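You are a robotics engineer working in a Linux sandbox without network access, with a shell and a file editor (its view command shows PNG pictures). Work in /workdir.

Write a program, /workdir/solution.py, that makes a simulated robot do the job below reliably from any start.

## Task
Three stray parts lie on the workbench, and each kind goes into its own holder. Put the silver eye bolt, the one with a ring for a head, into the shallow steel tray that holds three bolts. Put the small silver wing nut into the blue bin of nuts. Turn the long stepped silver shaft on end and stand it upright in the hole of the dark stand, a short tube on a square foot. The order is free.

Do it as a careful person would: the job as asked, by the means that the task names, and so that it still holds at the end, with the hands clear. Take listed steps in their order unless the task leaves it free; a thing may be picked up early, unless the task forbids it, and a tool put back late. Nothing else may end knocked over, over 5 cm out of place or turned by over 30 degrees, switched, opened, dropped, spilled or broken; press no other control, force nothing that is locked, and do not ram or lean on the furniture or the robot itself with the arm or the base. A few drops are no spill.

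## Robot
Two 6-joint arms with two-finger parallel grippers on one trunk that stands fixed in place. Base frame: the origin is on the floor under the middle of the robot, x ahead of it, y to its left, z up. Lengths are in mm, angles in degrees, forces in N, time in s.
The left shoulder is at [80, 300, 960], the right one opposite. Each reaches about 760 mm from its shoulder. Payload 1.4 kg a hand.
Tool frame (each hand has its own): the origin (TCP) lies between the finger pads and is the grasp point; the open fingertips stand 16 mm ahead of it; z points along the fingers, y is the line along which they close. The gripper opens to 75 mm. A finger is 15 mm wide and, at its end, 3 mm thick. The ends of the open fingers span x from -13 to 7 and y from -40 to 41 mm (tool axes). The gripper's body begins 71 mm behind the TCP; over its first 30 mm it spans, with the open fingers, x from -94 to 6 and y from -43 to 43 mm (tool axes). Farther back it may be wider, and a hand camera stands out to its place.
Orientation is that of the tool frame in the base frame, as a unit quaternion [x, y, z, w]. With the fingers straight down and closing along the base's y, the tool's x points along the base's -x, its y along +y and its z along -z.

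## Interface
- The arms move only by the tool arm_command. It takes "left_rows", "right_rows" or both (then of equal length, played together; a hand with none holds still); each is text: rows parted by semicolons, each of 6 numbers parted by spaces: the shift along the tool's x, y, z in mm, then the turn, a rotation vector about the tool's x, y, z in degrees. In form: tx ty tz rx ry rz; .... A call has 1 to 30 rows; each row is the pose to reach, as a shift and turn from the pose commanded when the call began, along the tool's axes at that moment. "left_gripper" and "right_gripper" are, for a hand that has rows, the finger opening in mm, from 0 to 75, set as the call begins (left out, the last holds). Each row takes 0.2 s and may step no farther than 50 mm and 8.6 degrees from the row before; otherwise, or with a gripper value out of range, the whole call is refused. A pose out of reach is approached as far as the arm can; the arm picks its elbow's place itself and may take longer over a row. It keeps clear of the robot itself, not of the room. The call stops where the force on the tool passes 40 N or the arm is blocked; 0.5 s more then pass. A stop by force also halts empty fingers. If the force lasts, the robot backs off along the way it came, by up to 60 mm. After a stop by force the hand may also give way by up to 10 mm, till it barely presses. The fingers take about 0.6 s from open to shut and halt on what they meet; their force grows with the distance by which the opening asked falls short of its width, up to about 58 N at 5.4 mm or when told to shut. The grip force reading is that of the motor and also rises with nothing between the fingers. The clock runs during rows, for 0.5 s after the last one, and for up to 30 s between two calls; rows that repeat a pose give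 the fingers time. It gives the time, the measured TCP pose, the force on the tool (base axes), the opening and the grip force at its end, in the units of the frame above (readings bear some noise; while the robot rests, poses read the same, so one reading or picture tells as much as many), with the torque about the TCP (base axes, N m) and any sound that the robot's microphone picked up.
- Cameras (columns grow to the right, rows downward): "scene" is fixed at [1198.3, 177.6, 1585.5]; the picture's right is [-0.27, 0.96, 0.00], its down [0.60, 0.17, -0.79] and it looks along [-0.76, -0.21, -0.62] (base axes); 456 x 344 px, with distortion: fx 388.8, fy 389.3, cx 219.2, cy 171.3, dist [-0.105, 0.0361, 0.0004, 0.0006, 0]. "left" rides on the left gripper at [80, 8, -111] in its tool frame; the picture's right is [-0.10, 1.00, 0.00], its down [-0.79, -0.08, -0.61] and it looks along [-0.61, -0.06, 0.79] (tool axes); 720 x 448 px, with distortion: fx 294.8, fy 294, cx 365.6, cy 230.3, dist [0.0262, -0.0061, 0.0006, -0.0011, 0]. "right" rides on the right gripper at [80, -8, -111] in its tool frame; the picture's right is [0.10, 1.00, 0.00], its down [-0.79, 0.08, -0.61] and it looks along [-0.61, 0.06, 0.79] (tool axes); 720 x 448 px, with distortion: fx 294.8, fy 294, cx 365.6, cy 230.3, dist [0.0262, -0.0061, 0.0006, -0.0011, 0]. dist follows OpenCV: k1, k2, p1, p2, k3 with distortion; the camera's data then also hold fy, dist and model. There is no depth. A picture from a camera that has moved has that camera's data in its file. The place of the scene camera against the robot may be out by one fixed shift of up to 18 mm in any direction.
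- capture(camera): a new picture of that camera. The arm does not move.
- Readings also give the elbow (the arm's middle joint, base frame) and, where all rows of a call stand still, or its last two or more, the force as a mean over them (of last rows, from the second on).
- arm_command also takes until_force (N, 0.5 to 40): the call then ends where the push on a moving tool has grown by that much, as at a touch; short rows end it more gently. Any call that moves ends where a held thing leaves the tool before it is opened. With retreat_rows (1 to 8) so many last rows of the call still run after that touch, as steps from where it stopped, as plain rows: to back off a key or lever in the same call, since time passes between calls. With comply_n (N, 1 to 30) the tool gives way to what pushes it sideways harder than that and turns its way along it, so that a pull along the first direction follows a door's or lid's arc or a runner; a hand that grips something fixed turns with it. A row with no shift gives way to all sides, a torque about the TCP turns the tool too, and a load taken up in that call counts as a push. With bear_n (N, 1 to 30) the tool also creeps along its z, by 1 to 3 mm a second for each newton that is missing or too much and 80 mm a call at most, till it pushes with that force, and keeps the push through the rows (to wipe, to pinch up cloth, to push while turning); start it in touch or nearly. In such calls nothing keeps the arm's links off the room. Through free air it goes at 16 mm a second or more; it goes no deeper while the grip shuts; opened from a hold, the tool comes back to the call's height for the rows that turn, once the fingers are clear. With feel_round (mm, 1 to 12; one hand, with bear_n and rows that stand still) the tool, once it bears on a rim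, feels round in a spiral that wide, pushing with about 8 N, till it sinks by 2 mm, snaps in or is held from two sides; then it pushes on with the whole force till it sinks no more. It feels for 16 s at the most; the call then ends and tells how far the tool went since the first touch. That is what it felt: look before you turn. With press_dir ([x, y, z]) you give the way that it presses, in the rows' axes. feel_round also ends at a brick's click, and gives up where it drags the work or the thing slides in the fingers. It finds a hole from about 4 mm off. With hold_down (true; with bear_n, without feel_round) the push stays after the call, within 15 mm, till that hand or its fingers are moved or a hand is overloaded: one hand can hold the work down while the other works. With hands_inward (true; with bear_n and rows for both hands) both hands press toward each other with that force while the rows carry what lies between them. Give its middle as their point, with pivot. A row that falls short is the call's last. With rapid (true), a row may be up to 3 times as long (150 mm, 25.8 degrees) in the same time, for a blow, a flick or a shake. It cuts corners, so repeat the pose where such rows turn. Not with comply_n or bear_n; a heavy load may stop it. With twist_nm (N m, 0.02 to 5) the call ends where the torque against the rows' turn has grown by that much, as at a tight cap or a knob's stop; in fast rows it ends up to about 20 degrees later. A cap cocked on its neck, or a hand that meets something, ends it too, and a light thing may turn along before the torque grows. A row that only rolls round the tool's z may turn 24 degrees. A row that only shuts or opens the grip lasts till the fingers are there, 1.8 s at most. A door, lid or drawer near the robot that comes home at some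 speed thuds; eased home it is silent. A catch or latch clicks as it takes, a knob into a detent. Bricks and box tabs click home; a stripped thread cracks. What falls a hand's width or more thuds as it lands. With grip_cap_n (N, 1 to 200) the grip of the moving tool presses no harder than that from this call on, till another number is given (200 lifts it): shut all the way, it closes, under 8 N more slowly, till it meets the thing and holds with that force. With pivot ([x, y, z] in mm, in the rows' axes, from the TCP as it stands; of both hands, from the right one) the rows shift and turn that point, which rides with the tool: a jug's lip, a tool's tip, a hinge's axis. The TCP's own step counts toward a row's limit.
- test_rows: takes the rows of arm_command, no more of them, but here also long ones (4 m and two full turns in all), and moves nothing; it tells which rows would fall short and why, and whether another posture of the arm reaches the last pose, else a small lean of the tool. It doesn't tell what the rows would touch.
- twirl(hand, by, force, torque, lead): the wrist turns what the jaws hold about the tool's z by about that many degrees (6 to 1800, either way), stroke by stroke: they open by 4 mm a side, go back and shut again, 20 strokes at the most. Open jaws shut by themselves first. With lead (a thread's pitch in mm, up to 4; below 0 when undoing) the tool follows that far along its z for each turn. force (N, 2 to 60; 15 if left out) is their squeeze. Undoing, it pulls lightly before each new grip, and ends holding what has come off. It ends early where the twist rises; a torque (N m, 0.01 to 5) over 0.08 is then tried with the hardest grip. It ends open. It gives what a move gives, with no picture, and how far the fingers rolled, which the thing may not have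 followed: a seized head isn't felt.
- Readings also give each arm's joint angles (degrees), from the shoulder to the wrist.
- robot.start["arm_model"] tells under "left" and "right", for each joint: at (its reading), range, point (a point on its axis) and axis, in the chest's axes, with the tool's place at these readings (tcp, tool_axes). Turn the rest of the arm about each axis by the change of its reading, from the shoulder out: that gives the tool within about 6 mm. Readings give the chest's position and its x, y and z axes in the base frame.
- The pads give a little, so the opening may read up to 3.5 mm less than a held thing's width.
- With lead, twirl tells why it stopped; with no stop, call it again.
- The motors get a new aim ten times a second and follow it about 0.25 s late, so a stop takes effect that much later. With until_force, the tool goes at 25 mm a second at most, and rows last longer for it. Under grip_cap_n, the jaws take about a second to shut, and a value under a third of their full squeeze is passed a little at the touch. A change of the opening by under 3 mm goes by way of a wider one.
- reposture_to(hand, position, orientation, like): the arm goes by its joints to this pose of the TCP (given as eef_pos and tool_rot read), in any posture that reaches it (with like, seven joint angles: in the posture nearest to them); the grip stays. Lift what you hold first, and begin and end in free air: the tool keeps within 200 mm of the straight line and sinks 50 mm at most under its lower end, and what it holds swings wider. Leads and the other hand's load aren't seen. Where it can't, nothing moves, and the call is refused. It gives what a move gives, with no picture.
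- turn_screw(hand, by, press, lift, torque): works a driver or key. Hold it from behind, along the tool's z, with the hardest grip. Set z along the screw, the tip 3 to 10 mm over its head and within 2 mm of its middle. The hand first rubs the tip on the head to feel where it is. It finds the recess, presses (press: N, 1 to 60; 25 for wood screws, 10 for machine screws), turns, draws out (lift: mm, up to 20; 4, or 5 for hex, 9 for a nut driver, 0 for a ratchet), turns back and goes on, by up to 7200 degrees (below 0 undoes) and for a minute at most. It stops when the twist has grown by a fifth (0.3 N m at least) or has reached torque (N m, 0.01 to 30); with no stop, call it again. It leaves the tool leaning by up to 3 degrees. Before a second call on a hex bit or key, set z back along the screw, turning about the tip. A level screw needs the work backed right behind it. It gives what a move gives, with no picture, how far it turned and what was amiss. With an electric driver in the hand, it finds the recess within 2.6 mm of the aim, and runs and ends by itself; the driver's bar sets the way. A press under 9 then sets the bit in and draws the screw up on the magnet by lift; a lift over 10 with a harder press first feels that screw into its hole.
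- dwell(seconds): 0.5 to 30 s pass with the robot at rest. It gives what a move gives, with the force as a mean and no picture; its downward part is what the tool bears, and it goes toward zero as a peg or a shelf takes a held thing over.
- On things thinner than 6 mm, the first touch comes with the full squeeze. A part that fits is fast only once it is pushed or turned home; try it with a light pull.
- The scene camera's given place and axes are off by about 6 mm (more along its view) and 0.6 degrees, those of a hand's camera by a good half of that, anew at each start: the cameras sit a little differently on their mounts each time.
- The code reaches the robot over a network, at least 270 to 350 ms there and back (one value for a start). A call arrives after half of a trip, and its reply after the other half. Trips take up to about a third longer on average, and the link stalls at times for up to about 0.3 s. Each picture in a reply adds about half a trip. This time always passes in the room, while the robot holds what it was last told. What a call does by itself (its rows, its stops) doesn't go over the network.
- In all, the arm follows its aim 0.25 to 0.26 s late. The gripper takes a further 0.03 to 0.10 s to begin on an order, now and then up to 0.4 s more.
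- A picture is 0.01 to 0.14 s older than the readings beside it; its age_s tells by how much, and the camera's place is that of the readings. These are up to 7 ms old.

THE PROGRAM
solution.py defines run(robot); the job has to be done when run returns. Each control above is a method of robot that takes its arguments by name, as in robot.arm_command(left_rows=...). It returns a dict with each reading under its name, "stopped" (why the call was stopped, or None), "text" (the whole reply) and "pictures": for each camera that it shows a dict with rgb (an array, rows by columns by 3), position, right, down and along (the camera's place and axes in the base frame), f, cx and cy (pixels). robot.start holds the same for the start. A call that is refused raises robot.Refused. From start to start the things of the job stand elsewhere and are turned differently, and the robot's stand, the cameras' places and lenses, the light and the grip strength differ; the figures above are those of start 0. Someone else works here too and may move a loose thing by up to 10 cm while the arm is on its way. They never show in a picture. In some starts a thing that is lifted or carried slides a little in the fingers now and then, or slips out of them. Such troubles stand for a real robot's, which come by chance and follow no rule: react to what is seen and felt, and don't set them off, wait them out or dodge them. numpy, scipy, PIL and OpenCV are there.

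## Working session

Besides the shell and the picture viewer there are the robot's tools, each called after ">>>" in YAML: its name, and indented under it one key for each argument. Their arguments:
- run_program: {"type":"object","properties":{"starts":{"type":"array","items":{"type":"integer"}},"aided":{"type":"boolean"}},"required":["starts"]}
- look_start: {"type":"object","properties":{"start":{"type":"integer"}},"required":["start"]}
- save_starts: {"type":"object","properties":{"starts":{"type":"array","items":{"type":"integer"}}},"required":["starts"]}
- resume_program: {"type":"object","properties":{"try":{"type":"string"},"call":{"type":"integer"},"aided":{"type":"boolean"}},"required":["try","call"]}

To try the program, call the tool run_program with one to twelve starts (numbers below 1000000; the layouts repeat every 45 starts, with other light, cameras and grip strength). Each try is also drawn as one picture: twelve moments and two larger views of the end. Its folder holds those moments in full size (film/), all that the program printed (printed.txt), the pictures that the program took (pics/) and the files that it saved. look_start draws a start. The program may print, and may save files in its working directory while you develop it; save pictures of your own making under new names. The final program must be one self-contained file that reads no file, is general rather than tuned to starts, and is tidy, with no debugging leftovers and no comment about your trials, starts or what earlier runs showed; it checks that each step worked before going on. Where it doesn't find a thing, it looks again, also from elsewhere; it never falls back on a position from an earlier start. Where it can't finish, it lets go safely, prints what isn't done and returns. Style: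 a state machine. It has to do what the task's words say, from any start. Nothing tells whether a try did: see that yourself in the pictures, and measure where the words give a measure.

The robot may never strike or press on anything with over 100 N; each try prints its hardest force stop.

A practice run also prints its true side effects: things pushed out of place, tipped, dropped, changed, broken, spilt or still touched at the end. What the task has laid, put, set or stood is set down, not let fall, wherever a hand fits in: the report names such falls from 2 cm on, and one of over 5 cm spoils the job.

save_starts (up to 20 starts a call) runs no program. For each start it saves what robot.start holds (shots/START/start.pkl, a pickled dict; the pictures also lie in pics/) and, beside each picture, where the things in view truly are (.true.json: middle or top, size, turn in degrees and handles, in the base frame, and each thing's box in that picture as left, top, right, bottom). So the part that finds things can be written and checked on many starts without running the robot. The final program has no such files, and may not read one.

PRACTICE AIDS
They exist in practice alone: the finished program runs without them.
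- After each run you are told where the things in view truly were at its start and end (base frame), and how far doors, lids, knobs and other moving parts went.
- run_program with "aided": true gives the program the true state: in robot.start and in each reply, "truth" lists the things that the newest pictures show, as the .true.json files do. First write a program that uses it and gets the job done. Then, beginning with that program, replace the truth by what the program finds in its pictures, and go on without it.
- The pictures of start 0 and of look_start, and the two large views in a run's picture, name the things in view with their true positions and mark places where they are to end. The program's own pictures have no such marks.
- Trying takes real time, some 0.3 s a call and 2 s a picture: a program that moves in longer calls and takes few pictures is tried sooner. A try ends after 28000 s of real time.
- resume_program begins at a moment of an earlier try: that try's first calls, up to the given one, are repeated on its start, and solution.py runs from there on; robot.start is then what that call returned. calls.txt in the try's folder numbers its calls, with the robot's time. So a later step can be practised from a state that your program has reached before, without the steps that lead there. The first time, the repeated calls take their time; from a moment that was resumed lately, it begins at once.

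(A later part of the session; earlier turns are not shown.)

```bash
cd /workdir && cat src/00_head.py src/10_geometry.py src/20_arm.py src/60_motion.py src/65_world.py
```

```text
"""Puts an eye bolt into its tray, a wing nut into its bin and a shaft into its stand.

Every picture is registered on the grain of the bench top. That gives the true place of its
camera and, picture by picture, calibrates the arms. Things are found by fitting their shapes to
the pictures, moves are planned against those shapes, and a state machine (class Job) leads each
part from the search to the final check. Lengths are in mm and angles in degrees.
"""
import copy
import itertools
from dataclasses import dataclass, replace
from functools import cached_property, lru_cache

import cv2
import numpy as np
from scipy.optimize import least_squares
from scipy.spatial.transform import Rotation

BENCH = 860.0
AREA = (440, 900, -480, 480)
UP = np.array([0.0, 0.0, 1.0])
SIDES = ("left", "right")
# ---------------------------------------------------------------- geometry

def turn(axis, degrees):
    """Rotation matrices about coordinate axis 0, 1 or 2."""
    angle = np.radians(np.asarray(degrees, float))
    matrix = np.zeros(angle.shape + (3, 3))
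    i, j = (axis + 1) % 3, (axis + 2) % 3
    matrix[..., axis, axis] = 1
    matrix[..., i, i] = matrix[..., j, j] = np.cos(angle)
    matrix[..., j, i] = np.sin(angle)
    matrix[..., i, j] = -np.sin(angle)
    return matrix


def spin(vector):
    return Rotation.from_rotvec(vector, degrees=True).as_matrix()


def spin_of(matrix):
    return Rotation.from_matrix(matrix).as_rotvec(degrees=True)


def length(vectors):
    return np.linalg.norm(vectors, axis=-1)


def table(*columns):
    """All combinations of the given values, one array for each column."""
    return [grid.ravel().astype(float) for grid in np.meshgrid(*columns, indexing="ij")]


def blur(image, sigma):
    return cv2.GaussianBlur(image, (0, 0), sigma)


class Frame:
    """One rigid placement, or an array of them."""

    def __init__(self, origin=(0, 0, 0), axes=np.eye(3)):
        origin, axes = np.asarray(origin, float), np.asarray(axes, float)
        shape = np.broadcast_shapes(origin.shape[:-1], axes.shape[:-2])
        self.origin = np.broadcast_to(origin, shape + (3,))
        self.axes = np.broadcast_to(axes, shape + (3, 3))

    def __matmul__(self, other):
        return Frame(self.origin + (self.axes @ other.origin[..., None])[..., 0], self.axes @ other.axes)

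    def __getitem__(self, index):
        return Frame(self.origin[index], self.axes[index])

    def inverse(self):
        axes = np.swapaxes(self.axes, -1, -2)
        return Frame(-(axes @ self.origin[..., None])[..., 0], axes)

    def place(self, points):
        return self.origin[..., None, :] + points @ np.swapaxes(self.axes, -1, -2)

    def shifted(self, shift):
        return Frame(self.origin + shift, self.axes)

    def nudged(self, change):
        """Shifted by change[:3] and turned about its own origin by change[3:], in base axes."""
        return Frame(self.origin + change[..., :3], spin(change[..., 3:]) @ self.axes)

    def change_to(self, other):
        turned = spin_of(other.axes @ np.swapaxes(self.axes, -1, -2))
        return np.concatenate([other.origin - self.origin, turned], -1)

    @property
    def yaw(self):
        return np.degrees(np.arctan2(self.axes[..., 1, 0], self.axes[..., 0, 0]))


def on_bench(x, y, yaw, height=0.0):
    return Frame(np.stack(np.broadcast_arrays(x, y, BENCH + height), -1), turn(2, yaw))


def evolve(cost, tries, spread, rounds, keep=12, brood=25):
    """Minimises cost by varying the best of the tries less and less; gives the best and its cost."""
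    random = np.random.default_rng(len(tries))
    costs = cost(tries)
    for shrink in 0.65 ** np.arange(rounds):
        best = np.argsort(costs)[:keep]
        young = np.repeat(tries[best], brood, 0)
        young = young + random.standard_normal(young.shape) * spread * shrink * random.uniform(0.2, 1.2, (len(young), 1))
        tries, costs = np.vstack([tries[best], young]), np.r_[costs[best], cost(young)]
    return tries[costs.argmin()], costs.min()
# ---------------------------------------------------------------- arm model

OPEN = 75.0
FINGER_DEPTHS = (1.5, 7, 14, 23, 34, 46, 60, 72)


def hand_balls():
    """The hand as balls in the tool's frame: x, y, z, radius, and the share of the opening in y."""
    balls = []
    for depth in FINGER_DEPTHS:
        radius = 1.5 + depth / 8
        back = np.interp(depth, (0, 66, 76), (-8, -62, -94)) + radius
        for x in np.linspace(5.5 - radius, back, 2 + int((-radius - back) / max(9, 2 * radius))):
            balls += [(x, side * radius, 16 - depth, radius, side / 2) for side in (1, -1)]
    balls += [(1, side * (depth / 4 - 2), 16 - depth, 5, side / 2) for depth in range(36, 77, 8) for side in (1, -1)]
    balls += [(x, y, -86, 16, 0) for x in (-83, -57, -31, -5) for y in (-31, 0, 31)]
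    balls += [(-44, 0, z, 31, 0) for z in (-118, -145, -175)]
    balls += [(x, 0, -121, 7, 0) for x in range(0, 75, 12)]
    return np.array(balls)


class Arm:
    """Kinematics of one arm and the errors between its readings and its true pose.

    Joint vectors hold azimuth, shoulder, elbow, wrist pitch, wrist side and roll. The errors are
    six joint offsets, three sags under gravity, the tool's shift in the start pose and the camera's seat.
    """

    USUAL = np.r_[0, -0.6, -0.25, 0, 0, 0, 0.6, 0.25, 0.2, 0, 0, -0.7, np.zeros(6)]
    SPREAD = np.r_[0.5, 0.5, 0.5, 3, 2, 2.5, 0.25, 0.2, 0.15, 2.5, 2.5, 2, 3.5, 3.5, 3.5, 0.3, 0.3, 0.3]
    HAND = hand_balls()

    def __init__(self, start, side):
        model = start["arm_model"][side]
        chest = np.array(start["chest position"])
        point = np.array(model["point"]) + chest
        tool = Frame(model["tcp"] + chest, spin(spin_of(np.array(model["tool_axes"]).T)))
        roll_axis = np.array(model["axis"][6])
        wrist = point[6] + roll_axis * ((point[5] - point[6]) @ roll_axis)
        self.side = side
        self.base = np.array([point[0, 0], point[0, 1], point[1, 2]])
        self.offset = length(point[1] - self.base)
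        self.links = length([point[3] - point[1], point[4] - point[3], wrist - point[4]])
        self.hand = tool.axes.T @ (tool.origin - wrist)
        used = [0, 1, 3, 4, 5, 6]
        self.limits = np.array(model["range"])[used]
        self.limits[1:5] += (self.joints(tool) - np.array(model["at"])[used])[1:5, None]
        self.limits[2, 0] = 0
        self.camera = self.read(start).inverse() @ camera_frame(start["pictures"][side])
        self.home = self.joints(self.read(start))
        self.errors = self.USUAL.copy()
        self.fingertips = None

    def read(self, reply):
        return Frame(reply[self.side + "_eef_pos"], Rotation.from_quat(reply[self.side + "_tool_rot"]).as_matrix())

    def chain(self, q):
        """Elbow, pitch joint and wrist as points, and the axes of the wrist's first link."""
        lean = np.cumsum(q[..., 1:4], -1)
        out = self.offset + np.cumsum(np.sin(np.radians(lean)) * self.links, -1)
        up = np.cumsum(np.cos(np.radians(lean)) * self.links, -1)
        azimuth = np.radians(q[..., :1])
        points = self.base + np.stack([out * np.cos(azimuth), out * np.sin(azimuth), up], -1)
        return points, turn(2, q[..., 0]) @ turn(1, lean[..., 2])

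    def tool(self, q):
        points, axes = self.chain(q)
        return Frame(points[..., 2, :], axes @ turn(0, q[..., 4]) @ turn(2, q[..., 5])) @ Frame(self.hand)

    def joints(self, tool):
        """Inverse of tool(); out of reach, the elbow comes out negative."""
        wrist = tool.origin - tool.axes @ self.hand - self.base
        azimuth = np.arctan2(wrist[..., 1], wrist[..., 0])
        local = turn(2, -np.degrees(azimuth)) @ tool.axes
        lean = np.arctan2(local[..., 0, 2], local[..., 2, 2]) % (2 * np.pi)
        side = -np.arcsin(np.clip(local[..., 1, 2], -1, 1))
        roll = np.arctan2(local[..., 1, 0], local[..., 1, 1])
        upper, fore, last = self.links
        out = length(wrist[..., :2]) - self.offset - last * np.sin(lean)
        up = wrist[..., 2] - last * np.cos(lean)
        cosine = (out ** 2 + up ** 2 - upper ** 2 - fore ** 2) / (2 * upper * fore)
        elbow = np.arccos(np.clip(cosine, -1, 1)) - np.sqrt(2 * np.maximum(cosine - 1, 0))
        shoulder = np.arctan2(out, up) - np.arctan2(fore * np.sin(elbow), upper + fore * np.cos(elbow))
        return np.degrees(np.stack([azimuth, shoulder, elbow, lean - shoulder - elbow, side, roll], -1))

    @staticmethod
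    def bend(q, errors):
        lever = np.sin(np.radians(np.cumsum(q[..., 1:4], -1)))
        moment = lever @ np.array([[0.6, 0, 0], [0.5, 1, 0], [0.15, 0.3, 1]])
        bend = np.zeros(np.shape(q)) + errors[:6]
        bend[..., 1:4] += moment * errors[6:9]
        return bend

    def base_shift(self, errors):
        read, bent = self.tool(np.array([self.home, self.home + self.bend(self.home, errors)])).origin
        return errors[9:12] + read - bent

    def true_tool(self, q, errors=None):
        errors = self.errors if errors is None else errors
        return self.tool(q + self.bend(q, errors)).shifted(self.base_shift(errors))

    def true_joints(self, tool):
        """The joint readings at which the tool truly has that pose."""
        q = self.joints(tool.shifted(-self.base_shift(self.errors)))
        return q - self.bend(q, self.errors)

    def seat(self, errors=None):
        return self.camera.nudged((self.errors if errors is None else errors)[12:])

    def slack(self, q):
        """Degrees to the nearest joint limit; the elbow counts a third, as it gives little reach."""
        room = np.minimum(q - self.limits[:, 0], self.limits[:, 1] - q)
        room[..., 2] /= 3
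        return room.min(-1)

    def balls(self, tool, opening, held=None):
        """The hand, its camera, the arm and what it holds at these true poses, as middles and radii of balls."""
        shift = self.base_shift(self.errors)
        joints, axes = self.chain(self.joints(tool.shifted(-shift)))
        joints = joints + shift
        hand = self.HAND[:, :3] + np.outer(self.HAND[:, 4], (0, opening, 0))
        camera = self.camera.origin + (7, 0, -9)
        motors = Frame(joints[..., 2, :], axes).place(np.array([(-68.0, 0, -4), (-45, 0, -50), (0, 0, -74)]))
        share = np.linspace(0, 1, 7)[:, None]
        shoulder = np.broadcast_to(self.base, joints[..., :1, :].shape)
        links = [joints[..., :1, :] * (1 - share) + end * share for end in (joints[..., 1:2, :], shoulder)]
        load, load_radii = (np.zeros((0, 3)), []) if held is None else held.balls
        middles = np.concatenate([tool.place(np.vstack([hand, camera, load])), motors, *links], -2)
        return middles, np.r_[self.HAND[:, 3], 17, load_radii, 38, 30, 40, np.full(14, 38)]
# ---------------------------------------------------------------- moving

class Stopped(Exception):
    """The robot refused a move or ended it early."""


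class Hand:
    """Drives one soft arm along joint paths, leading it by what a load pulls it down."""

    STIFFNESS = np.radians([80, 80, 80, 10, 10, 10]) * 1000
    FRICTION = np.array([0.25, 0.7, -0.5, -0.45, -0.35, 0.33])
    MOST_SAG, LEAST_ELBOW = 65, 6

    def __init__(self, robot, side):
        self.robot, self.side = robot, side
        self.arm = Arm(robot.start, side)
        self.reply = robot.start
        self.command = self.arm.read(self.reply)
        self.goal = self.q
        self.trim = np.zeros(6)
        self.held, self.weight = None, 0.0

    @property
    def q(self):
        return self.arm.joints(self.arm.read(self.reply))

    @property
    def tool(self):
        return self.arm.true_tool(self.q)

    @property
    def width(self):
        return self.reply[self.side + "_gripper_width"]

    @property
    def balls(self):
        return self.arm.balls(self.tool, self.width)

    def sag(self, q):
        """Degrees by which each joint gives way to the load."""
        if not self.weight:
            return 0.0
        load = Frame(self.held.centre)
        moved = self.arm.tool(q[..., None, :] + 0.01 * np.eye(6)) @ load
        drop = (self.arm.tool(q) @ load).origin[..., 2:] - moved.origin[..., 2]
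        return self.weight * drop / np.radians(0.01) / self.STIFFNESS

    def within_limits(self, q):
        q = q + np.maximum(self.LEAST_ELBOW - q[..., 2:3], 0) * (0, -0.5, 1, -0.5, 0, 0)
        return np.clip(q, self.arm.limits[:, 0] + 0.5, self.arm.limits[:, 1] - 0.5)

    def play(self, aims, opening=None):
        """Aims at joint vectors in turn: as rows, or one by one where the load's sag would count as a block."""
        aims = self.within_limits(aims)
        poses = self.arm.tool(aims)
        count = np.argmax(np.r_[length(self.arm.tool(aims + self.sag(aims)).origin - poses.origin) > self.MOST_SAG, True])
        for first in range(0, count, 30):
            self.send_rows(poses[first:min(first + 30, count)], opening)
        for pose in poses[count:]:
            if length(self.command.change_to(pose)) > 0.01:
                self.send_pose(pose)

    def send_rows(self, poses, opening):
        rows = self.command.inverse() @ poses
        text = "; ".join(" ".join(f"{value:.3f}" for value in row) for row in np.c_[rows.origin, spin_of(rows.axes)])
        grip = {} if opening is None else {self.side + "_gripper": float(opening)}
        self.send(self.robot.arm_command, poses[-1], **{self.side + "_rows": text}, **grip)

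    def send_pose(self, pose):
        self.send(self.robot.reposture_to, pose, hand=self.side, position=pose.origin.tolist(),
                  orientation=Rotation.from_matrix(pose.axes).as_quat().tolist(),
                  like=list(self.reply[self.side + "_joint angles"]))

    def send(self, control, command, **arguments):
        try:
            self.reply = control(**arguments)
        except self.robot.Refused as refusal:
            raise Stopped(refusal) from refusal
        self.command = command
        if self.reply["stopped"]:
            raise Stopped(self.reply["stopped"])

    def spaced(self, corners, step):
        """Joint vectors along straight joint moves through the corners, one for each row."""
        rows = []
        for first, second in zip(corners, corners[1:]):
            tools = self.arm.tool(np.linspace(first, second, 9))
            change = tools[:-1].change_to(tools[1:])
            count = 8 * max(length(change[:, :3]).max() / step, length(change[:, 3:]).max() / min(7, step / 3))
            rows.extend(np.linspace(first, second, int(count) + 2)[1:])
        return np.array(rows)

    def aim(self, q):
        return q + self.trim - self.sag(q)

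    def follow(self, path, step=35, opening=None):
        """Moves through joint vectors, about step mm a row."""
        aims = self.spaced([self.arm.joints(self.command), *self.aim(self.spaced([self.goal, *path], step))], step + 5)
        self.goal = path[-1]
        self.play(np.vstack([aims, aims[-1]]), opening)

    def move(self, tools, step=15):
        """Moves through one or more true tool poses."""
        self.follow(self.arm.true_joints(tools).reshape(-1, 6), step)

    def miss(self):
        """Shift and turn from the tool's pose to its goal."""
        return self.arm.tool(self.q).change_to(self.arm.tool(self.goal))

    def correct(self, gain=0.8, share=(1, 1, 1, 0.5, 0.5, 0.5)):
        """Aims further beyond the goal by what the tool misses it."""
        self.trim += gain * (self.arm.joints(self.arm.tool(self.q).nudged(self.miss() * share)) - self.q)

    def settle(self, tolerance=1.2, tries=4):
        for _ in range(tries):
            if length(self.miss() * (1, 1, 0.4, 0.7, 0.7, 0.7)) < tolerance:
                break
            self.correct()
            self.play(np.tile(self.aim(self.goal), (2, 1)))

    def tremble(self):
        """A dying tremor about the aim, which frees the joints from their friction."""
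        self.play(self.aim(self.goal) + np.outer((2.2, -1.9, 1.5, -1.1, 0.6, 0, 0), self.FRICTION))

    def fingers(self, opening):
        self.play(np.tile(self.arm.joints(self.command), (5, 1)), opening)

    def bear(self, weight):
        """Takes up a load's weight or gives it off, without leaving the place."""
        self.weight = weight
        self.follow([self.goal], 20)

    def relax(self):
        """Makes the present pose the goal, so that the arm presses on nothing."""
        self.trim = np.zeros(6)
        self.goal = self.q
        self.follow([self.goal])

    def resume(self):
        """Takes up the present pose anew after a stop, which leaves the robot's own aim unknown."""
        self.trim, self.goal = np.zeros(6), self.q
        self.send_pose(self.arm.tool(self.within_limits(self.aim(self.goal))))
# ---------------------------------------------------------------- what is where

SHAPES = {"bin": [BIN], "stand": [STAND], "tray": [TRAY], "shaft": [SHAFT], "eye bolt": [BOLT], "wing nut": [NUT, TOPPLED_NUT]}
NEARBY = 220


def apart(first, second):
    """How far two fits of a thing differ, in mm; a turn counts by what it shifts halfway to the thing's end."""
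    turned = abs((first.pose.yaw - second.pose.yaw + 45) % 90 - 45)
    return length(first.centre - second.centre) + 0.5 * first.shape.reach * np.radians(turned)


class World:
    """Takes the pictures and keeps track of the things in them."""

    def __init__(self, robot, hands):
        self.robot, self.hands = robot, hands
        picture = robot.start["pictures"]["scene"]
        scene = View(picture, camera_frame(picture), robot_balls=[hand.balls for hand in hands])
        self.calibration = Calibration([hand.arm for hand in hands], scene)
        self.things, self.inside = {}, {"tray": [], "bin": []}
        self.views, self.bench = [], None

    def look(self, hand=None, calibrate=True):
        """A new picture from a hand or else from the scene camera."""
        name = hand.side if hand else "scene"
        picture = self.robot.capture(camera=name)["pictures"][name]
        balls = [each.balls for each in self.hands]
        if hand:
            view = View(picture, hand.tool @ hand.arm.seat(), hand.arm, hand.q, balls)
            if calibrate:
                self.calibration.add(view, hand.width > OPEN - 1)
        else:
            view = View(picture, self.calibration.scene.camera, robot_balls=balls)
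        self.views.append(view)
        for old in self.views:
            if not old.tied:
                old.camera = old.arm.true_tool(old.q) @ old.arm.seat() if old.arm else self.calibration.scene.camera
        return view

    def others(self, name):
        return [thing for key, thing in self.things.items() if key != name]

    def obstacles(self, without=None, moved=None):
        """All things with what lies in them, one left out by name or one at another place."""
        things = {**self.things, **({moved.shape.name: moved} if moved else {})}
        inside = [thing.at(things[box].pose) for box in self.inside if box in things for thing in self.inside[box]]
        return [thing for name, thing in things.items() if name != without] + inside

    def search(self, name, views, around=None):
        """Looks for a thing in these views, around a place or all over the bench; True if it is found."""
        area = SEARCHED if around is None else np.repeat(around[:2], 2) + (-NEARBY, NEARBY, -NEARBY, NEARBY)
        thing = find(SHAPES[name], views, self.others(name), area, self.bench)
        log("search", name, thing)
        if thing is not None:
            self.things[name] = thing
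        return thing is not None

    def refit(self, name, *more):
        thing = self.things[name]
        views = sorted({*thing.views, *more}, key=lambda view: length(view.camera.origin - thing.centre))
        self.things[name] = fit(thing, views[:5], self.others(name), (1, 2))

    def confirm(self, name, view):
        """Whether a view shows a thing at its known place; None if it does not show that place."""
        if contour(self.things[name], view, self.others(name))[2] < 0.4:
            return None
        self.refit(name)
        known = self.things[name]
        seen = fit(known, [view], self.others(name))
        log("confirm", name, known, seen, apart(known, seen))
        if seen.match < 0.8 * known.shape.least_match or apart(known, seen) > (6 if view.arm else 14):
            return False
        self.refit(name, view)
        return True

    def lies_in(self, name, box, views):
        """Whether the views show a part on the floor of a box, apart from what lay there before."""
        before = [thing.at(self.things[box].pose) for thing in self.inside[box]]
        found = [thing for shape in SHAPES[name] for thing in scan(shape, self.things[box], views, 5)]
        log("lies in", *found[:4])
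        return any(thing.match > 0.24 and all(length(thing.centre - other.centre) > 9 for other in before) for thing in found)

    def list_contents(self, name):
        box = self.things[name]
        self.inside[name] = [thing.at(box.pose.inverse()) for thing in contents(box, box.views)]
```

```bash
cd /workdir && cat src/25_shapes.py src/30_views.py
```

```text
# ---------------------------------------------------------------- shapes

def block(low, high):
    """A box between two corners, as a solid: its frame, half sizes and corner radius."""
    return Frame(np.add(low, high) / 2), np.subtract(high, low) / 2, 0.0


def drum(start, end, radius):
    """A cylinder whose axis lies in the plane y = 0, as a solid."""
    along = np.subtract(end, start)
    frame = Frame(np.add(start, end) / 2, turn(1, np.degrees(np.arctan2(along[0], along[2]))))
    return frame, np.array([radius, radius, length(along) / 2]), radius


def wire(corners, radius=0.0, step=6.0):
    """Outline points along a line through the corners: place, direction and radius of each."""
    corners = np.asarray(corners, float)
    run = np.r_[0, np.cumsum(length(np.diff(corners, axis=0)))]
    stops = np.linspace(0, run[-1], max(2, round(run[-1] / step)) + 1)
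    points = np.stack([np.interp(stops, run, column) for column in corners.T], -1)
    along = np.diff(points, axis=0)
    rows = np.c_[points[:-1] + along / 2, along / length(along)[:, None], np.full(len(along), radius)]
    return np.vstack([rows, rows * (1, 1, 1, -1, -1, -1, 1)]) if radius else rows


def oval(middle, first, second):
    angle = np.linspace(0, 2 * np.pi, 49)[:, None]
    return middle + np.cos(angle) * first + np.sin(angle) * second


def level_ring(x, z, radius):
    return oval((x, 0, z), (radius, 0, 0), (0, radius, 0))


def rectangle(x, y, z):
    return [(x, y, z), (-x, y, z), (-x, -y, z), (x, -y, z), (x, y, z)]


def open_box(x, y, height, wall, front):
    return [block((-x, -y, 0), (x, y, wall)), block((-x, -y, 0), (x, wall - y, front)),
            block((-x, y - wall, 0), (x, y, height)), block((-x, -y, 0), (wall - x, y, height)),
            block((x - wall, -y, 0), (x, y, height))]


@dataclass(eq=False)
class Shape:
    """A thing in its own frame, whose origin lies on the bench when the thing rests there.

    Each of the levels pairs a height above the bench with the cross-section that shows there.
    """
    name: str
    solids: list
    outline: np.ndarray
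    colour: str
    period: int
    levels: tuple
    centre: tuple = (0, 0, 0)
    weight: float = 0.0
    least_match: float = 0.2

    @cached_property
    def reach(self):
        return length(self.outline[:, :3]).max() + self.outline[:, 6].max()

    @property
    def floor(self):
        """Half length, half width and height of a box's floor."""
        return self.solids[0][1] * (1, 1, 2)

    @cached_property
    def balls(self):
        rows = np.unique(self.outline[:, [0, 1, 2, 6]], axis=0)
        return rows[np.linspace(0, len(rows) - 1, min(len(rows), 36)).astype(int)]

    def distance(self, points):
        """Signed distance of points, given in the shape's frame, from its solids."""
        nearest = np.inf
        for frame, half, radius in self.solids:
            beyond = abs((points - frame.origin) @ frame.axes) - half
            a, b, c = beyond[..., 0] + radius, beyond[..., 1] + radius, beyond[..., 2]
            flat = np.hypot(np.maximum(a, 0), np.maximum(b, 0)) + np.minimum(np.maximum(a, b), 0) - radius
            gap = np.hypot(np.maximum(flat, 0), np.maximum(c, 0)) + np.minimum(np.maximum(flat, c), 0)
            nearest = np.minimum(nearest, gap)
        return nearest

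    def hides(self, points, eye):
        """Whether the solids stand between each point and the eye, all in the shape's frame."""
        hidden = np.zeros(points.shape[:-1], bool)
        for frame, half, radius in self.solids:
            inner = half - np.minimum(half / 2, 1) - (0.2 * radius, 0.2 * radius, 0)
            start, ray = (points - frame.origin) @ frame.axes, (eye - points) @ frame.axes + 1e-9
            enter, leave = (-np.sign(ray) * inner - start) / ray, (np.sign(ray) * inner - start) / ray
            hidden |= np.maximum(enter.max(-1), 0) < np.minimum(leave.min(-1), 1)
        return hidden

    def toppled(self, frame):
        """The same thing at rest in another way."""
        outline = np.c_[frame.place(self.outline[:, :3]), self.outline[:, 3:6] @ frame.axes.T, self.outline[:, 6]]
        solids = [(frame @ own, half, radius) for own, half, radius in self.solids]
        return Shape(self.name, solids, outline, self.colour, 360, self.levels, frame.place(np.array([self.centre]))[0])


SHAFT_STEPS = ((95, 42.5, 12.5), (42.5, -27, 16), (-27, -95, 12.5))
SHAFT = Shape(
    "shaft", [drum((a, 0, 16), (b, 0, 16), r) for a, b, r in SHAFT_STEPS],
    np.vstack([wire([(a, 0, 16), (b, 0, 16)], r, 8) for a, b, r in SHAFT_STEPS]
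              + [wire(oval((x, 0, 16), (0, r, 0), (0, 0, r)), step=5)
                 for x, r in ((95, 11.5), (42.5, 16), (-27, 16), (-65, 12.5), (-95, 11.5))]),
    "steel", 360, ((16, 16),), (2.6, 0, 16), 8.7, 0.18)
SHAFT_FOOT = Frame((95, 0, 16))
BOLT = Shape(
    "eye bolt", [drum((-26.3, 0, 0), (-26.3, 0, 8), 16.2), drum((-12, 0, 4), (42.5, 0, 4), 4)],
    np.vstack([wire(level_ring(-26.3, 4, 12.6), 3.7, 4), wire([(-9, 0, 4), (42.5, 0, 4)], 4.1, 4),
               wire(oval((42.5, 0, 4), (0, 3.5, 0), (0, 0, 3.5)), step=2)]),
    "steel", 360, ((4, 4),), (-7.5, 0, 4))
NUT = Shape(
    "wing nut", [drum((0, 0, 0), (0, 0, 10), 6.5)] + [drum((5 * s, 0, 6), (17.5 * s, 0, 18), 2.5) for s in (1, -1)],
    np.vstack([wire([(0, 0, 1), (0, 0, 8)], 7, 2), wire(level_ring(0, 0, 6.7), step=2), wire(level_ring(0, 9.2, 3.8), step=2)]
              + [wire(oval((12 * s, 0, 12), (5.5 * s, 0, 5.5), (-3 * s, 0, 3.1))[np.r_[32:49, :17]], step=2) for s in (1, -1)]),
    "steel", 180, ((5, 5),), (0, 0, 7))
TOPPLED_NUT = NUT.toppled(Frame((0, 7, 7), turn(0, 100)))
TRAY = Shape(
    "tray", open_box(75, 50, 28, 2, 28),
    np.vstack([wire(rectangle(73, 49, 28), step=8), wire(rectangle(70, 47, 2), step=8)]),
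    "steel", 180, ((28, 1),))
BIN = Shape(
    "bin", open_box(74, 116, 125, 4, 68),
    np.vstack([wire([(71, 115, 0), (-71, 115, 0), (-71, -113, 0), (71, -113, 0), (71, 115, 0)], step=14),
               wire([(-73, -115, 68), (73, -115, 68)], step=8),
               wire([(-71, -113, 0), (-73, -113, 125), (-73, 116, 125), (73, 116, 125), (73, -113, 125), (71, -113, 0)], step=10)]
              + [wire([(71 * s, 115, 0), (73 * s, 116, 125)], step=10) for s in (1, -1)]),
    "blue", 360, ((2, 2),))
STAND = Shape(
    "stand", [block((-40, -40, 0), (40, 40, 8)), drum((0, 0, 0), (0, 0, 48), 24)],
    np.vstack([wire(rectangle(39, 39, z)) for z in (0, 7)] + [wire([(0, 0, 8), (0, 0, 47.5)], 23.5, 4)]
              + [wire(level_ring(0, 47.5, r), step=4) for r in (23.5, 13.8)]),
    "dark", 90, ((4, 4), (40, 40)))
FLANGE_BOLT = Shape(
    "bolt", [drum((-19.5, 0, 10), (-13, 0, 9), 9.5), drum((-13, 0, 9), (20, 0, 5), 5)],
    np.vstack([wire([(-19.5, 0, 10), (-13, 0, 9)], 8.7, 2), wire([(-11, 0, 9), (20, 0, 5)], 4.7, 6),
               wire([(-4, 0, 11.5), (20, 0, 8.5)], step=3)]
              + [wire(oval((x, 0, z), (0, r, 0), (r / 7, 0, r)), step=3)
                 for x, z, r in ((-19.5, 10, 8.5), (-13, 9, 8.7), (20, 5, 4.5))]),
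    "steel", 360, ((7, 7),), (0, 0, 8), least_match=0.1)
HEX_NUT = Shape(
    "nut", [drum((0, 0, 0), (0, 0, 8), 9.5)],
    np.vstack([wire(level_ring(0, z, r), step=3) for z, r in ((0, 9), (8, 8.7), (8, 4.7))]),
    "steel", 1, ((4, 4),), (0, 0, 4))
CONTENTS = {TRAY: (FLANGE_BOLT, 3), BIN: (HEX_NUT, 10)}
# ---------------------------------------------------------------- pictures and calibration

def camera_frame(picture):
    axes = np.array([picture["right"], picture["down"], picture["along"]]).T
    return Frame(picture["position"], spin(spin_of(axes)))


def bench_grid(area, step, height=0.0):
    x, y = np.meshgrid(np.arange(area[0], area[1], step), np.arange(area[2], area[3], step), indexing="ij")
    return np.stack([x, y, np.full(x.shape, BENCH + height)], -1).astype(np.float32)


def meet_bench(camera, rays):
    rays = rays @ np.swapaxes(camera.axes, -1, -2)
    origin = camera.origin[..., None, :]
    return origin + rays * (BENCH - origin[..., 2:]) / rays[..., 2:]


class View:
    """A picture, the pose of its camera, what in it the robot covers and what looks like the bench's wood."""

    def __init__(self, picture, camera, arm=None, q=None, robot_balls=()):
        self.camera, self.arm, self.q = camera, arm, q
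        self.focal = np.array([picture["f"], picture["fy"]], np.float32)
        self.middle = np.array([picture["cx"], picture["cy"]], np.float32)
        self.lens = [float(value) for value in picture["dist"]]
        self.rgb = np.asarray(picture["rgb"], np.uint8)
        self.size = np.array(self.rgb.shape[1::-1])
        self.tied = False
        self.depth = self.robot_depth(robot_balls)
        self.wood = self.find_wood()

    def pixel(self, rays):
        depth = np.maximum(rays[..., 2], 1e-3)
        x, y = rays[..., 0] / depth, rays[..., 1] / depth
        square = np.minimum(x * x + y * y, 3.0)
        k1, k2, p1, p2, k3 = self.lens
        gain = 1 + square * (k1 + square * (k2 + square * k3))
        bent = np.stack([x * gain + 2 * p1 * x * y + p2 * (square + 2 * x * x),
                         y * gain + p1 * (square + 2 * y * y) + 2 * p2 * x * y], -1)
        return np.clip(bent * self.focal + self.middle, -3000, 3000)

    def rays_to(self, points):
        return (points - self.camera.origin.astype(points.dtype)) @ self.camera.axes.astype(points.dtype)

    def project(self, points):
        return self.pixel(self.rays_to(points))

    def robot_depth(self, robot_balls):
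        """How far the robot is at each pixel, in steps of 5 mm; 255 where it is not in the picture."""
        depth = np.full(self.rgb.shape[:2], 255, np.uint8)
        balls = [(ray, radius) for middles, radii in robot_balls for ray, radius in zip(self.rays_to(middles), radii)]
        for ray, radius in sorted(balls, key=lambda ball: -ball[0][2]):
            if ray[2] > max(radius + 10, 0.5 * length(ray)):
                middle = tuple(int(value) for value in self.pixel(ray))
                cv2.circle(depth, middle, int(radius * self.focal[0] / ray[2]) + 2, min(int(ray[2] / 5), 254), -1)
        return cv2.morphologyEx(depth, cv2.MORPH_OPEN, np.ones((9, 9), np.uint8))

    def shows(self, points):
        """Whether points lie in the picture and not behind the robot."""
        rays = self.rays_to(points)
        pixels = self.pixel(rays).astype(int)
        inside = np.clip(pixels, 2, self.size - 3)
        depth = self.depth[inside[..., 1], inside[..., 0]]
        return (rays[..., 2] > 0) & (pixels == inside).all(-1) & ((depth == 255) | (rays[..., 2] / 5 < depth))

    def sample(self, image, points):
        """Values of an image at a two-dimensional array of points; zero outside the picture."""
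        return cv2.remap(image, self.project(points).astype(np.float32), None, cv2.INTER_LINEAR)

    def find_wood(self):
        colour = np.log(blur(self.rgb.astype(np.float32), 1.0) + 8)
        red, green, blue = cv2.split(colour)
        hue = np.dstack([red - green, green - blue, colour.mean(-1)])
        probe = self.sample(hue, bench_grid(AREA, 8)).reshape(-1, 3)
        probe = probe[(probe[:, 0] + probe[:, 1] > 0.12) & (probe[:, 0] < 0.35) & (probe[:, 2] > 4.5)]
        if len(probe) < 20:
            return np.zeros_like(self.depth)
        usual = np.median(probe, 0)
        warmth = hue[..., :2] @ usual[:2] / (usual[:2] @ usual[:2])
        tint = hue[..., :2] @ np.array([usual[1], -usual[0]]) / length(usual[:2])
        wood = (warmth > 0.5) & (warmth < 1.8) & (abs(tint) < 0.06) & (hue[..., 2] > usual[2] - 0.9)
        wood = cv2.morphologyEx(wood.astype(np.uint8), cv2.MORPH_CLOSE, np.ones((3, 3), np.uint8))
        wood = cv2.morphologyEx(wood, cv2.MORPH_OPEN, np.ones((7, 7), np.uint8))
        return cv2.erode(wood, np.ones((5, 5), np.uint8), borderValue=0)

    def grain(self, step, sigma):
        """The wood's grain as seen from straight above, and where it is seen."""
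        points = bench_grid(AREA, step)
        *colours, wood = cv2.split(self.sample(np.dstack([self.rgb, self.wood]).astype(np.float32), points))
        grey = np.log(sum(colours) / 3 + 8)
        seen = ((wood > 0.99) & (self.camera.origin[2] - BENCH > 0.25 * length(self.rays_to(points))))
        seen = seen.astype(np.float32)
        fine, coarse = (blur(grey * seen, s / step) / (blur(seen, s / step) + 1e-4) for s in (sigma, 4 * sigma))
        return np.tanh((fine - coarse) / 0.04) * seen, seen


def match_patches(first, second, step, half, reach):
    """Bench points of the first grain picture and where they show in the second."""
    (grain, seen), (other, other_seen) = first, second
    half, reach = int(half / step), int(reach / step)
    other = cv2.copyMakeBorder(other, reach, reach, reach, reach, cv2.BORDER_CONSTANT, value=0) + 1e-4
    box = (2 * half + 1, 2 * half + 1)
    usable = (cv2.blur(seen, box) > 0.65) & (cv2.blur(other_seen, box) > 0.4)
    places = [(i, j) for i in range(half, grain.shape[0] - half, int(18 / step))
              for j in range(half, grain.shape[1] - half, int(18 / step)) if usable[i, j]]
    found = []
    for i, j in places[::len(places) // 160 + 1]:
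        window = other[i - half:i + half + 2 * reach + 1, j - half:j + half + 2 * reach + 1]
        score = cv2.matchTemplate(window, grain[i - half:i + half + 1, j - half:j + half + 1], cv2.TM_CCORR_NORMED)
        u, v = np.unravel_index(score.argmax(), score.shape)
        if score[u, v] > 0.4 and 0 < u < 2 * reach and 0 < v < 2 * reach:
            du, dv = ((c - a) / (4 * b - 2 * a - 2 * c + 1e-9) for a, b, c in (score[u - 1:u + 2, v], score[u, v - 1:v + 2]))
            found.append((i, j, i + u + du - reach, j + v + dv - reach))
    found = np.array(found, float).reshape(-1, 2, 2) * step + (AREA[0], AREA[2])
    return found[:, 0].copy(), found[:, 1].copy()


def tie(view, other, reach):
    """Rays of two views that meet the same bench points, or None if the grain does not match."""
    view = copy.copy(view)
    guess = view.camera
    for step, sigma, half, reach, tolerance in ((2, 2.0, 30, reach, 5.0), (1, 1.5, 20, 10, 2.0), (1, 1.2, 16, 4, 1.2)):
        here, there = match_patches(view.grain(step, sigma), other.grain(step, sigma), step, half, reach)
        if len(here) < 10:
            return None
        if step > 1:
            agree = cv2.estimateAffine2D(here, there, ransacReprojThreshold=tolerance)[1]
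        else:
            agree = cv2.findHomography(here, there, cv2.RANSAC, tolerance)[1]
        if agree is None or agree.sum() < 10:
            return None
        here, there = (np.c_[points, np.full(len(points), BENCH)][agree.ravel() > 0] for points in (here, there))
        rays = view.rays_to(here)

        def misfit(change):
            return np.r_[(meet_bench(guess.nudged(change), rays) - there).ravel() * 2 / tolerance,
                         change / (15, 15, 15, 5, 5, 5)]

        view.camera = guess.nudged(least_squares(misfit, np.zeros(6), loss="soft_l1", max_nfev=15).x)
    return (rays, other.rays_to(there)) if len(rays) >= 15 and agree.mean() > 0.5 else None


FINGERTIPS = np.array([[3.7, -39.6, 16.0], [3.7, 39.6, 16.0]])


def find_fingertips(views):
    """Pixels of the two open fingertips: the tops of what stays dark in all of a hand's pictures."""
    brightest = np.max([blur(view.rgb.max(-1).astype(np.float32), 0.6) for view in views], 0)
    expected = views[0].pixel(views[0].arm.camera.inverse().place(FINGERTIPS))
    tips = []
    for u, v in expected.astype(int):
        window = cv2.resize(brightest[v - 25:v + 45, u - 35:u + 35], None, fx=4, fy=4)
        dark = (window < 1.3 * np.percentile(window, 12) + 22).astype(np.uint8)
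        count, labels = cv2.connectedComponents(cv2.morphologyEx(dark, cv2.MORPH_OPEN, np.ones((7, 7), np.uint8)))
        if not labels[-1].any():
            return None
        rows, columns = np.nonzero(labels == 1 + np.bincount(labels[-1])[1:].argmax())
        depth = (rows - rows.min()) / 4
        if not (20 < np.sum(depth < 6) / 16 < 55 and 170 < np.sum(depth < 20) / 16 < 330):
            return None
        tips.append(((columns[depth < 1.5].mean() - 1.5) / 4 + u - 35, (rows.min() - 1.5) / 4 + v - 25))
    apart = np.diff(tips - expected, axis=0)[0]
    return np.array(tips) if abs(apart[0]) < 10 and abs(apart[1]) < 3.5 else None


class Calibration:
    """Adjusts all camera poses and the arms' errors together, so that the grain agrees."""

    def __init__(self, arms, scene):
        self.arms = list(arms)
        self.scene, self.scene_given = scene, scene.camera
        self.views = [scene]
        self.ties = []

    def add(self, view, fingers_open):
        """Ties a hand's picture to the scene camera's and to those that overlap it most."""
        seen = view.grain(4, 4)[1]
        earlier = sorted(self.views[1:], key=lambda other: -np.sum(seen * other.seen))
        view.seen, view.fingers_open = seen, fingers_open
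        settled = sum(other.arm is view.arm for other in earlier) > 1
        for other in earlier[:2] + ([] if settled else [self.scene]):
            rays = tie(view, other, 24 if settled else 70)
            if rays is not None:
                self.ties.append((len(self.views), self.views.index(other), *rays))
                view.tied = True
        if view.tied:
            self.views.append(view)
            own = [other for other in self.views if other.arm is view.arm and other.fingers_open]
            tips = find_fingertips(own) if own and fingers_open else None
            if tips is not None:
                view.arm.fingertips = tips
            self.adjust()

    def adjust(self):
        count = len(self.views)
        size = len(Arm.USUAL)
        for _ in range(4):
            normal = np.zeros((6 * count + 2 * size,) * 2)
            pull = np.zeros(len(normal))
            for misfit, index, robust in self.terms():
                now = misfit(np.zeros(len(index)))
                slope = np.array([misfit(step) - now for step in np.eye(len(index)) * 1e-3]) * 1e3
                weighted = slope / np.sqrt(1 + (now * robust) ** 2)
                normal[np.ix_(index, index)] += weighted @ slope.T
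                pull[index] -= weighted @ now
            change = np.linalg.solve(normal, pull)
            for view, step in zip(self.views, change[:6 * count].reshape(-1, 6)):
                view.camera = view.camera.nudged(step)
            for arm, step in zip(self.arms, change[6 * count:].reshape(2, -1)):
                arm.errors = arm.errors + step
            if abs(change).max() < 0.3:
                break

    def terms(self):
        """Each misfit as a function of a change, the change's place among all, and its robustness."""
        def pose(i):
            return np.arange(6 * i, 6 * i + 6)

        def errors(arm):
            return 6 * len(self.views) + len(Arm.USUAL) * self.arms.index(arm) + np.arange(len(Arm.USUAL))

        for i, j, rays, other_rays in self.ties:
            def grain(change):
                first, second = self.views[i].camera.nudged(change[:6]), self.views[j].camera.nudged(change[6:])
                here, there = meet_bench(first, rays), meet_bench(second, other_rays)
                far = np.hypot(length(here - first.origin), length(there - second.origin))
                return ((here - there)[:, :2] / (0.002 * far[:, None])).ravel()
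            yield grain, np.r_[pose(i), pose(j)], 2.0

        for i, view in enumerate(self.views[1:], 1):
            def carried(change):
                now = view.arm.errors + change[6:]
                camera = view.arm.true_tool(view.q, now) @ view.arm.seat(now)
                return camera.change_to(view.camera.nudged(change[:6])) / (0.9, 0.9, 0.7, 0.12, 0.12, 0.12)
            yield carried, np.r_[pose(i), errors(view.arm)], 0.5

        def fixed(change):
            return self.scene_given.change_to(self.scene.camera.nudged(change)) / (12, 12, 12, 0.6, 0.6, 0.6)
        yield fixed, pose(0), 0.0

        for arm in self.arms:
            def usual(change):
                misfit = (arm.errors + change - Arm.USUAL) / Arm.SPREAD
                if arm.fingertips is None:
                    return misfit
                view = next(view for view in self.views if view.arm is arm)
                tips = view.pixel(arm.seat(arm.errors + change).inverse().place(FINGERTIPS))
                return np.r_[misfit, (tips - arm.fingertips).ravel() / 0.6]
            yield usual, errors(arm), 0.0
```

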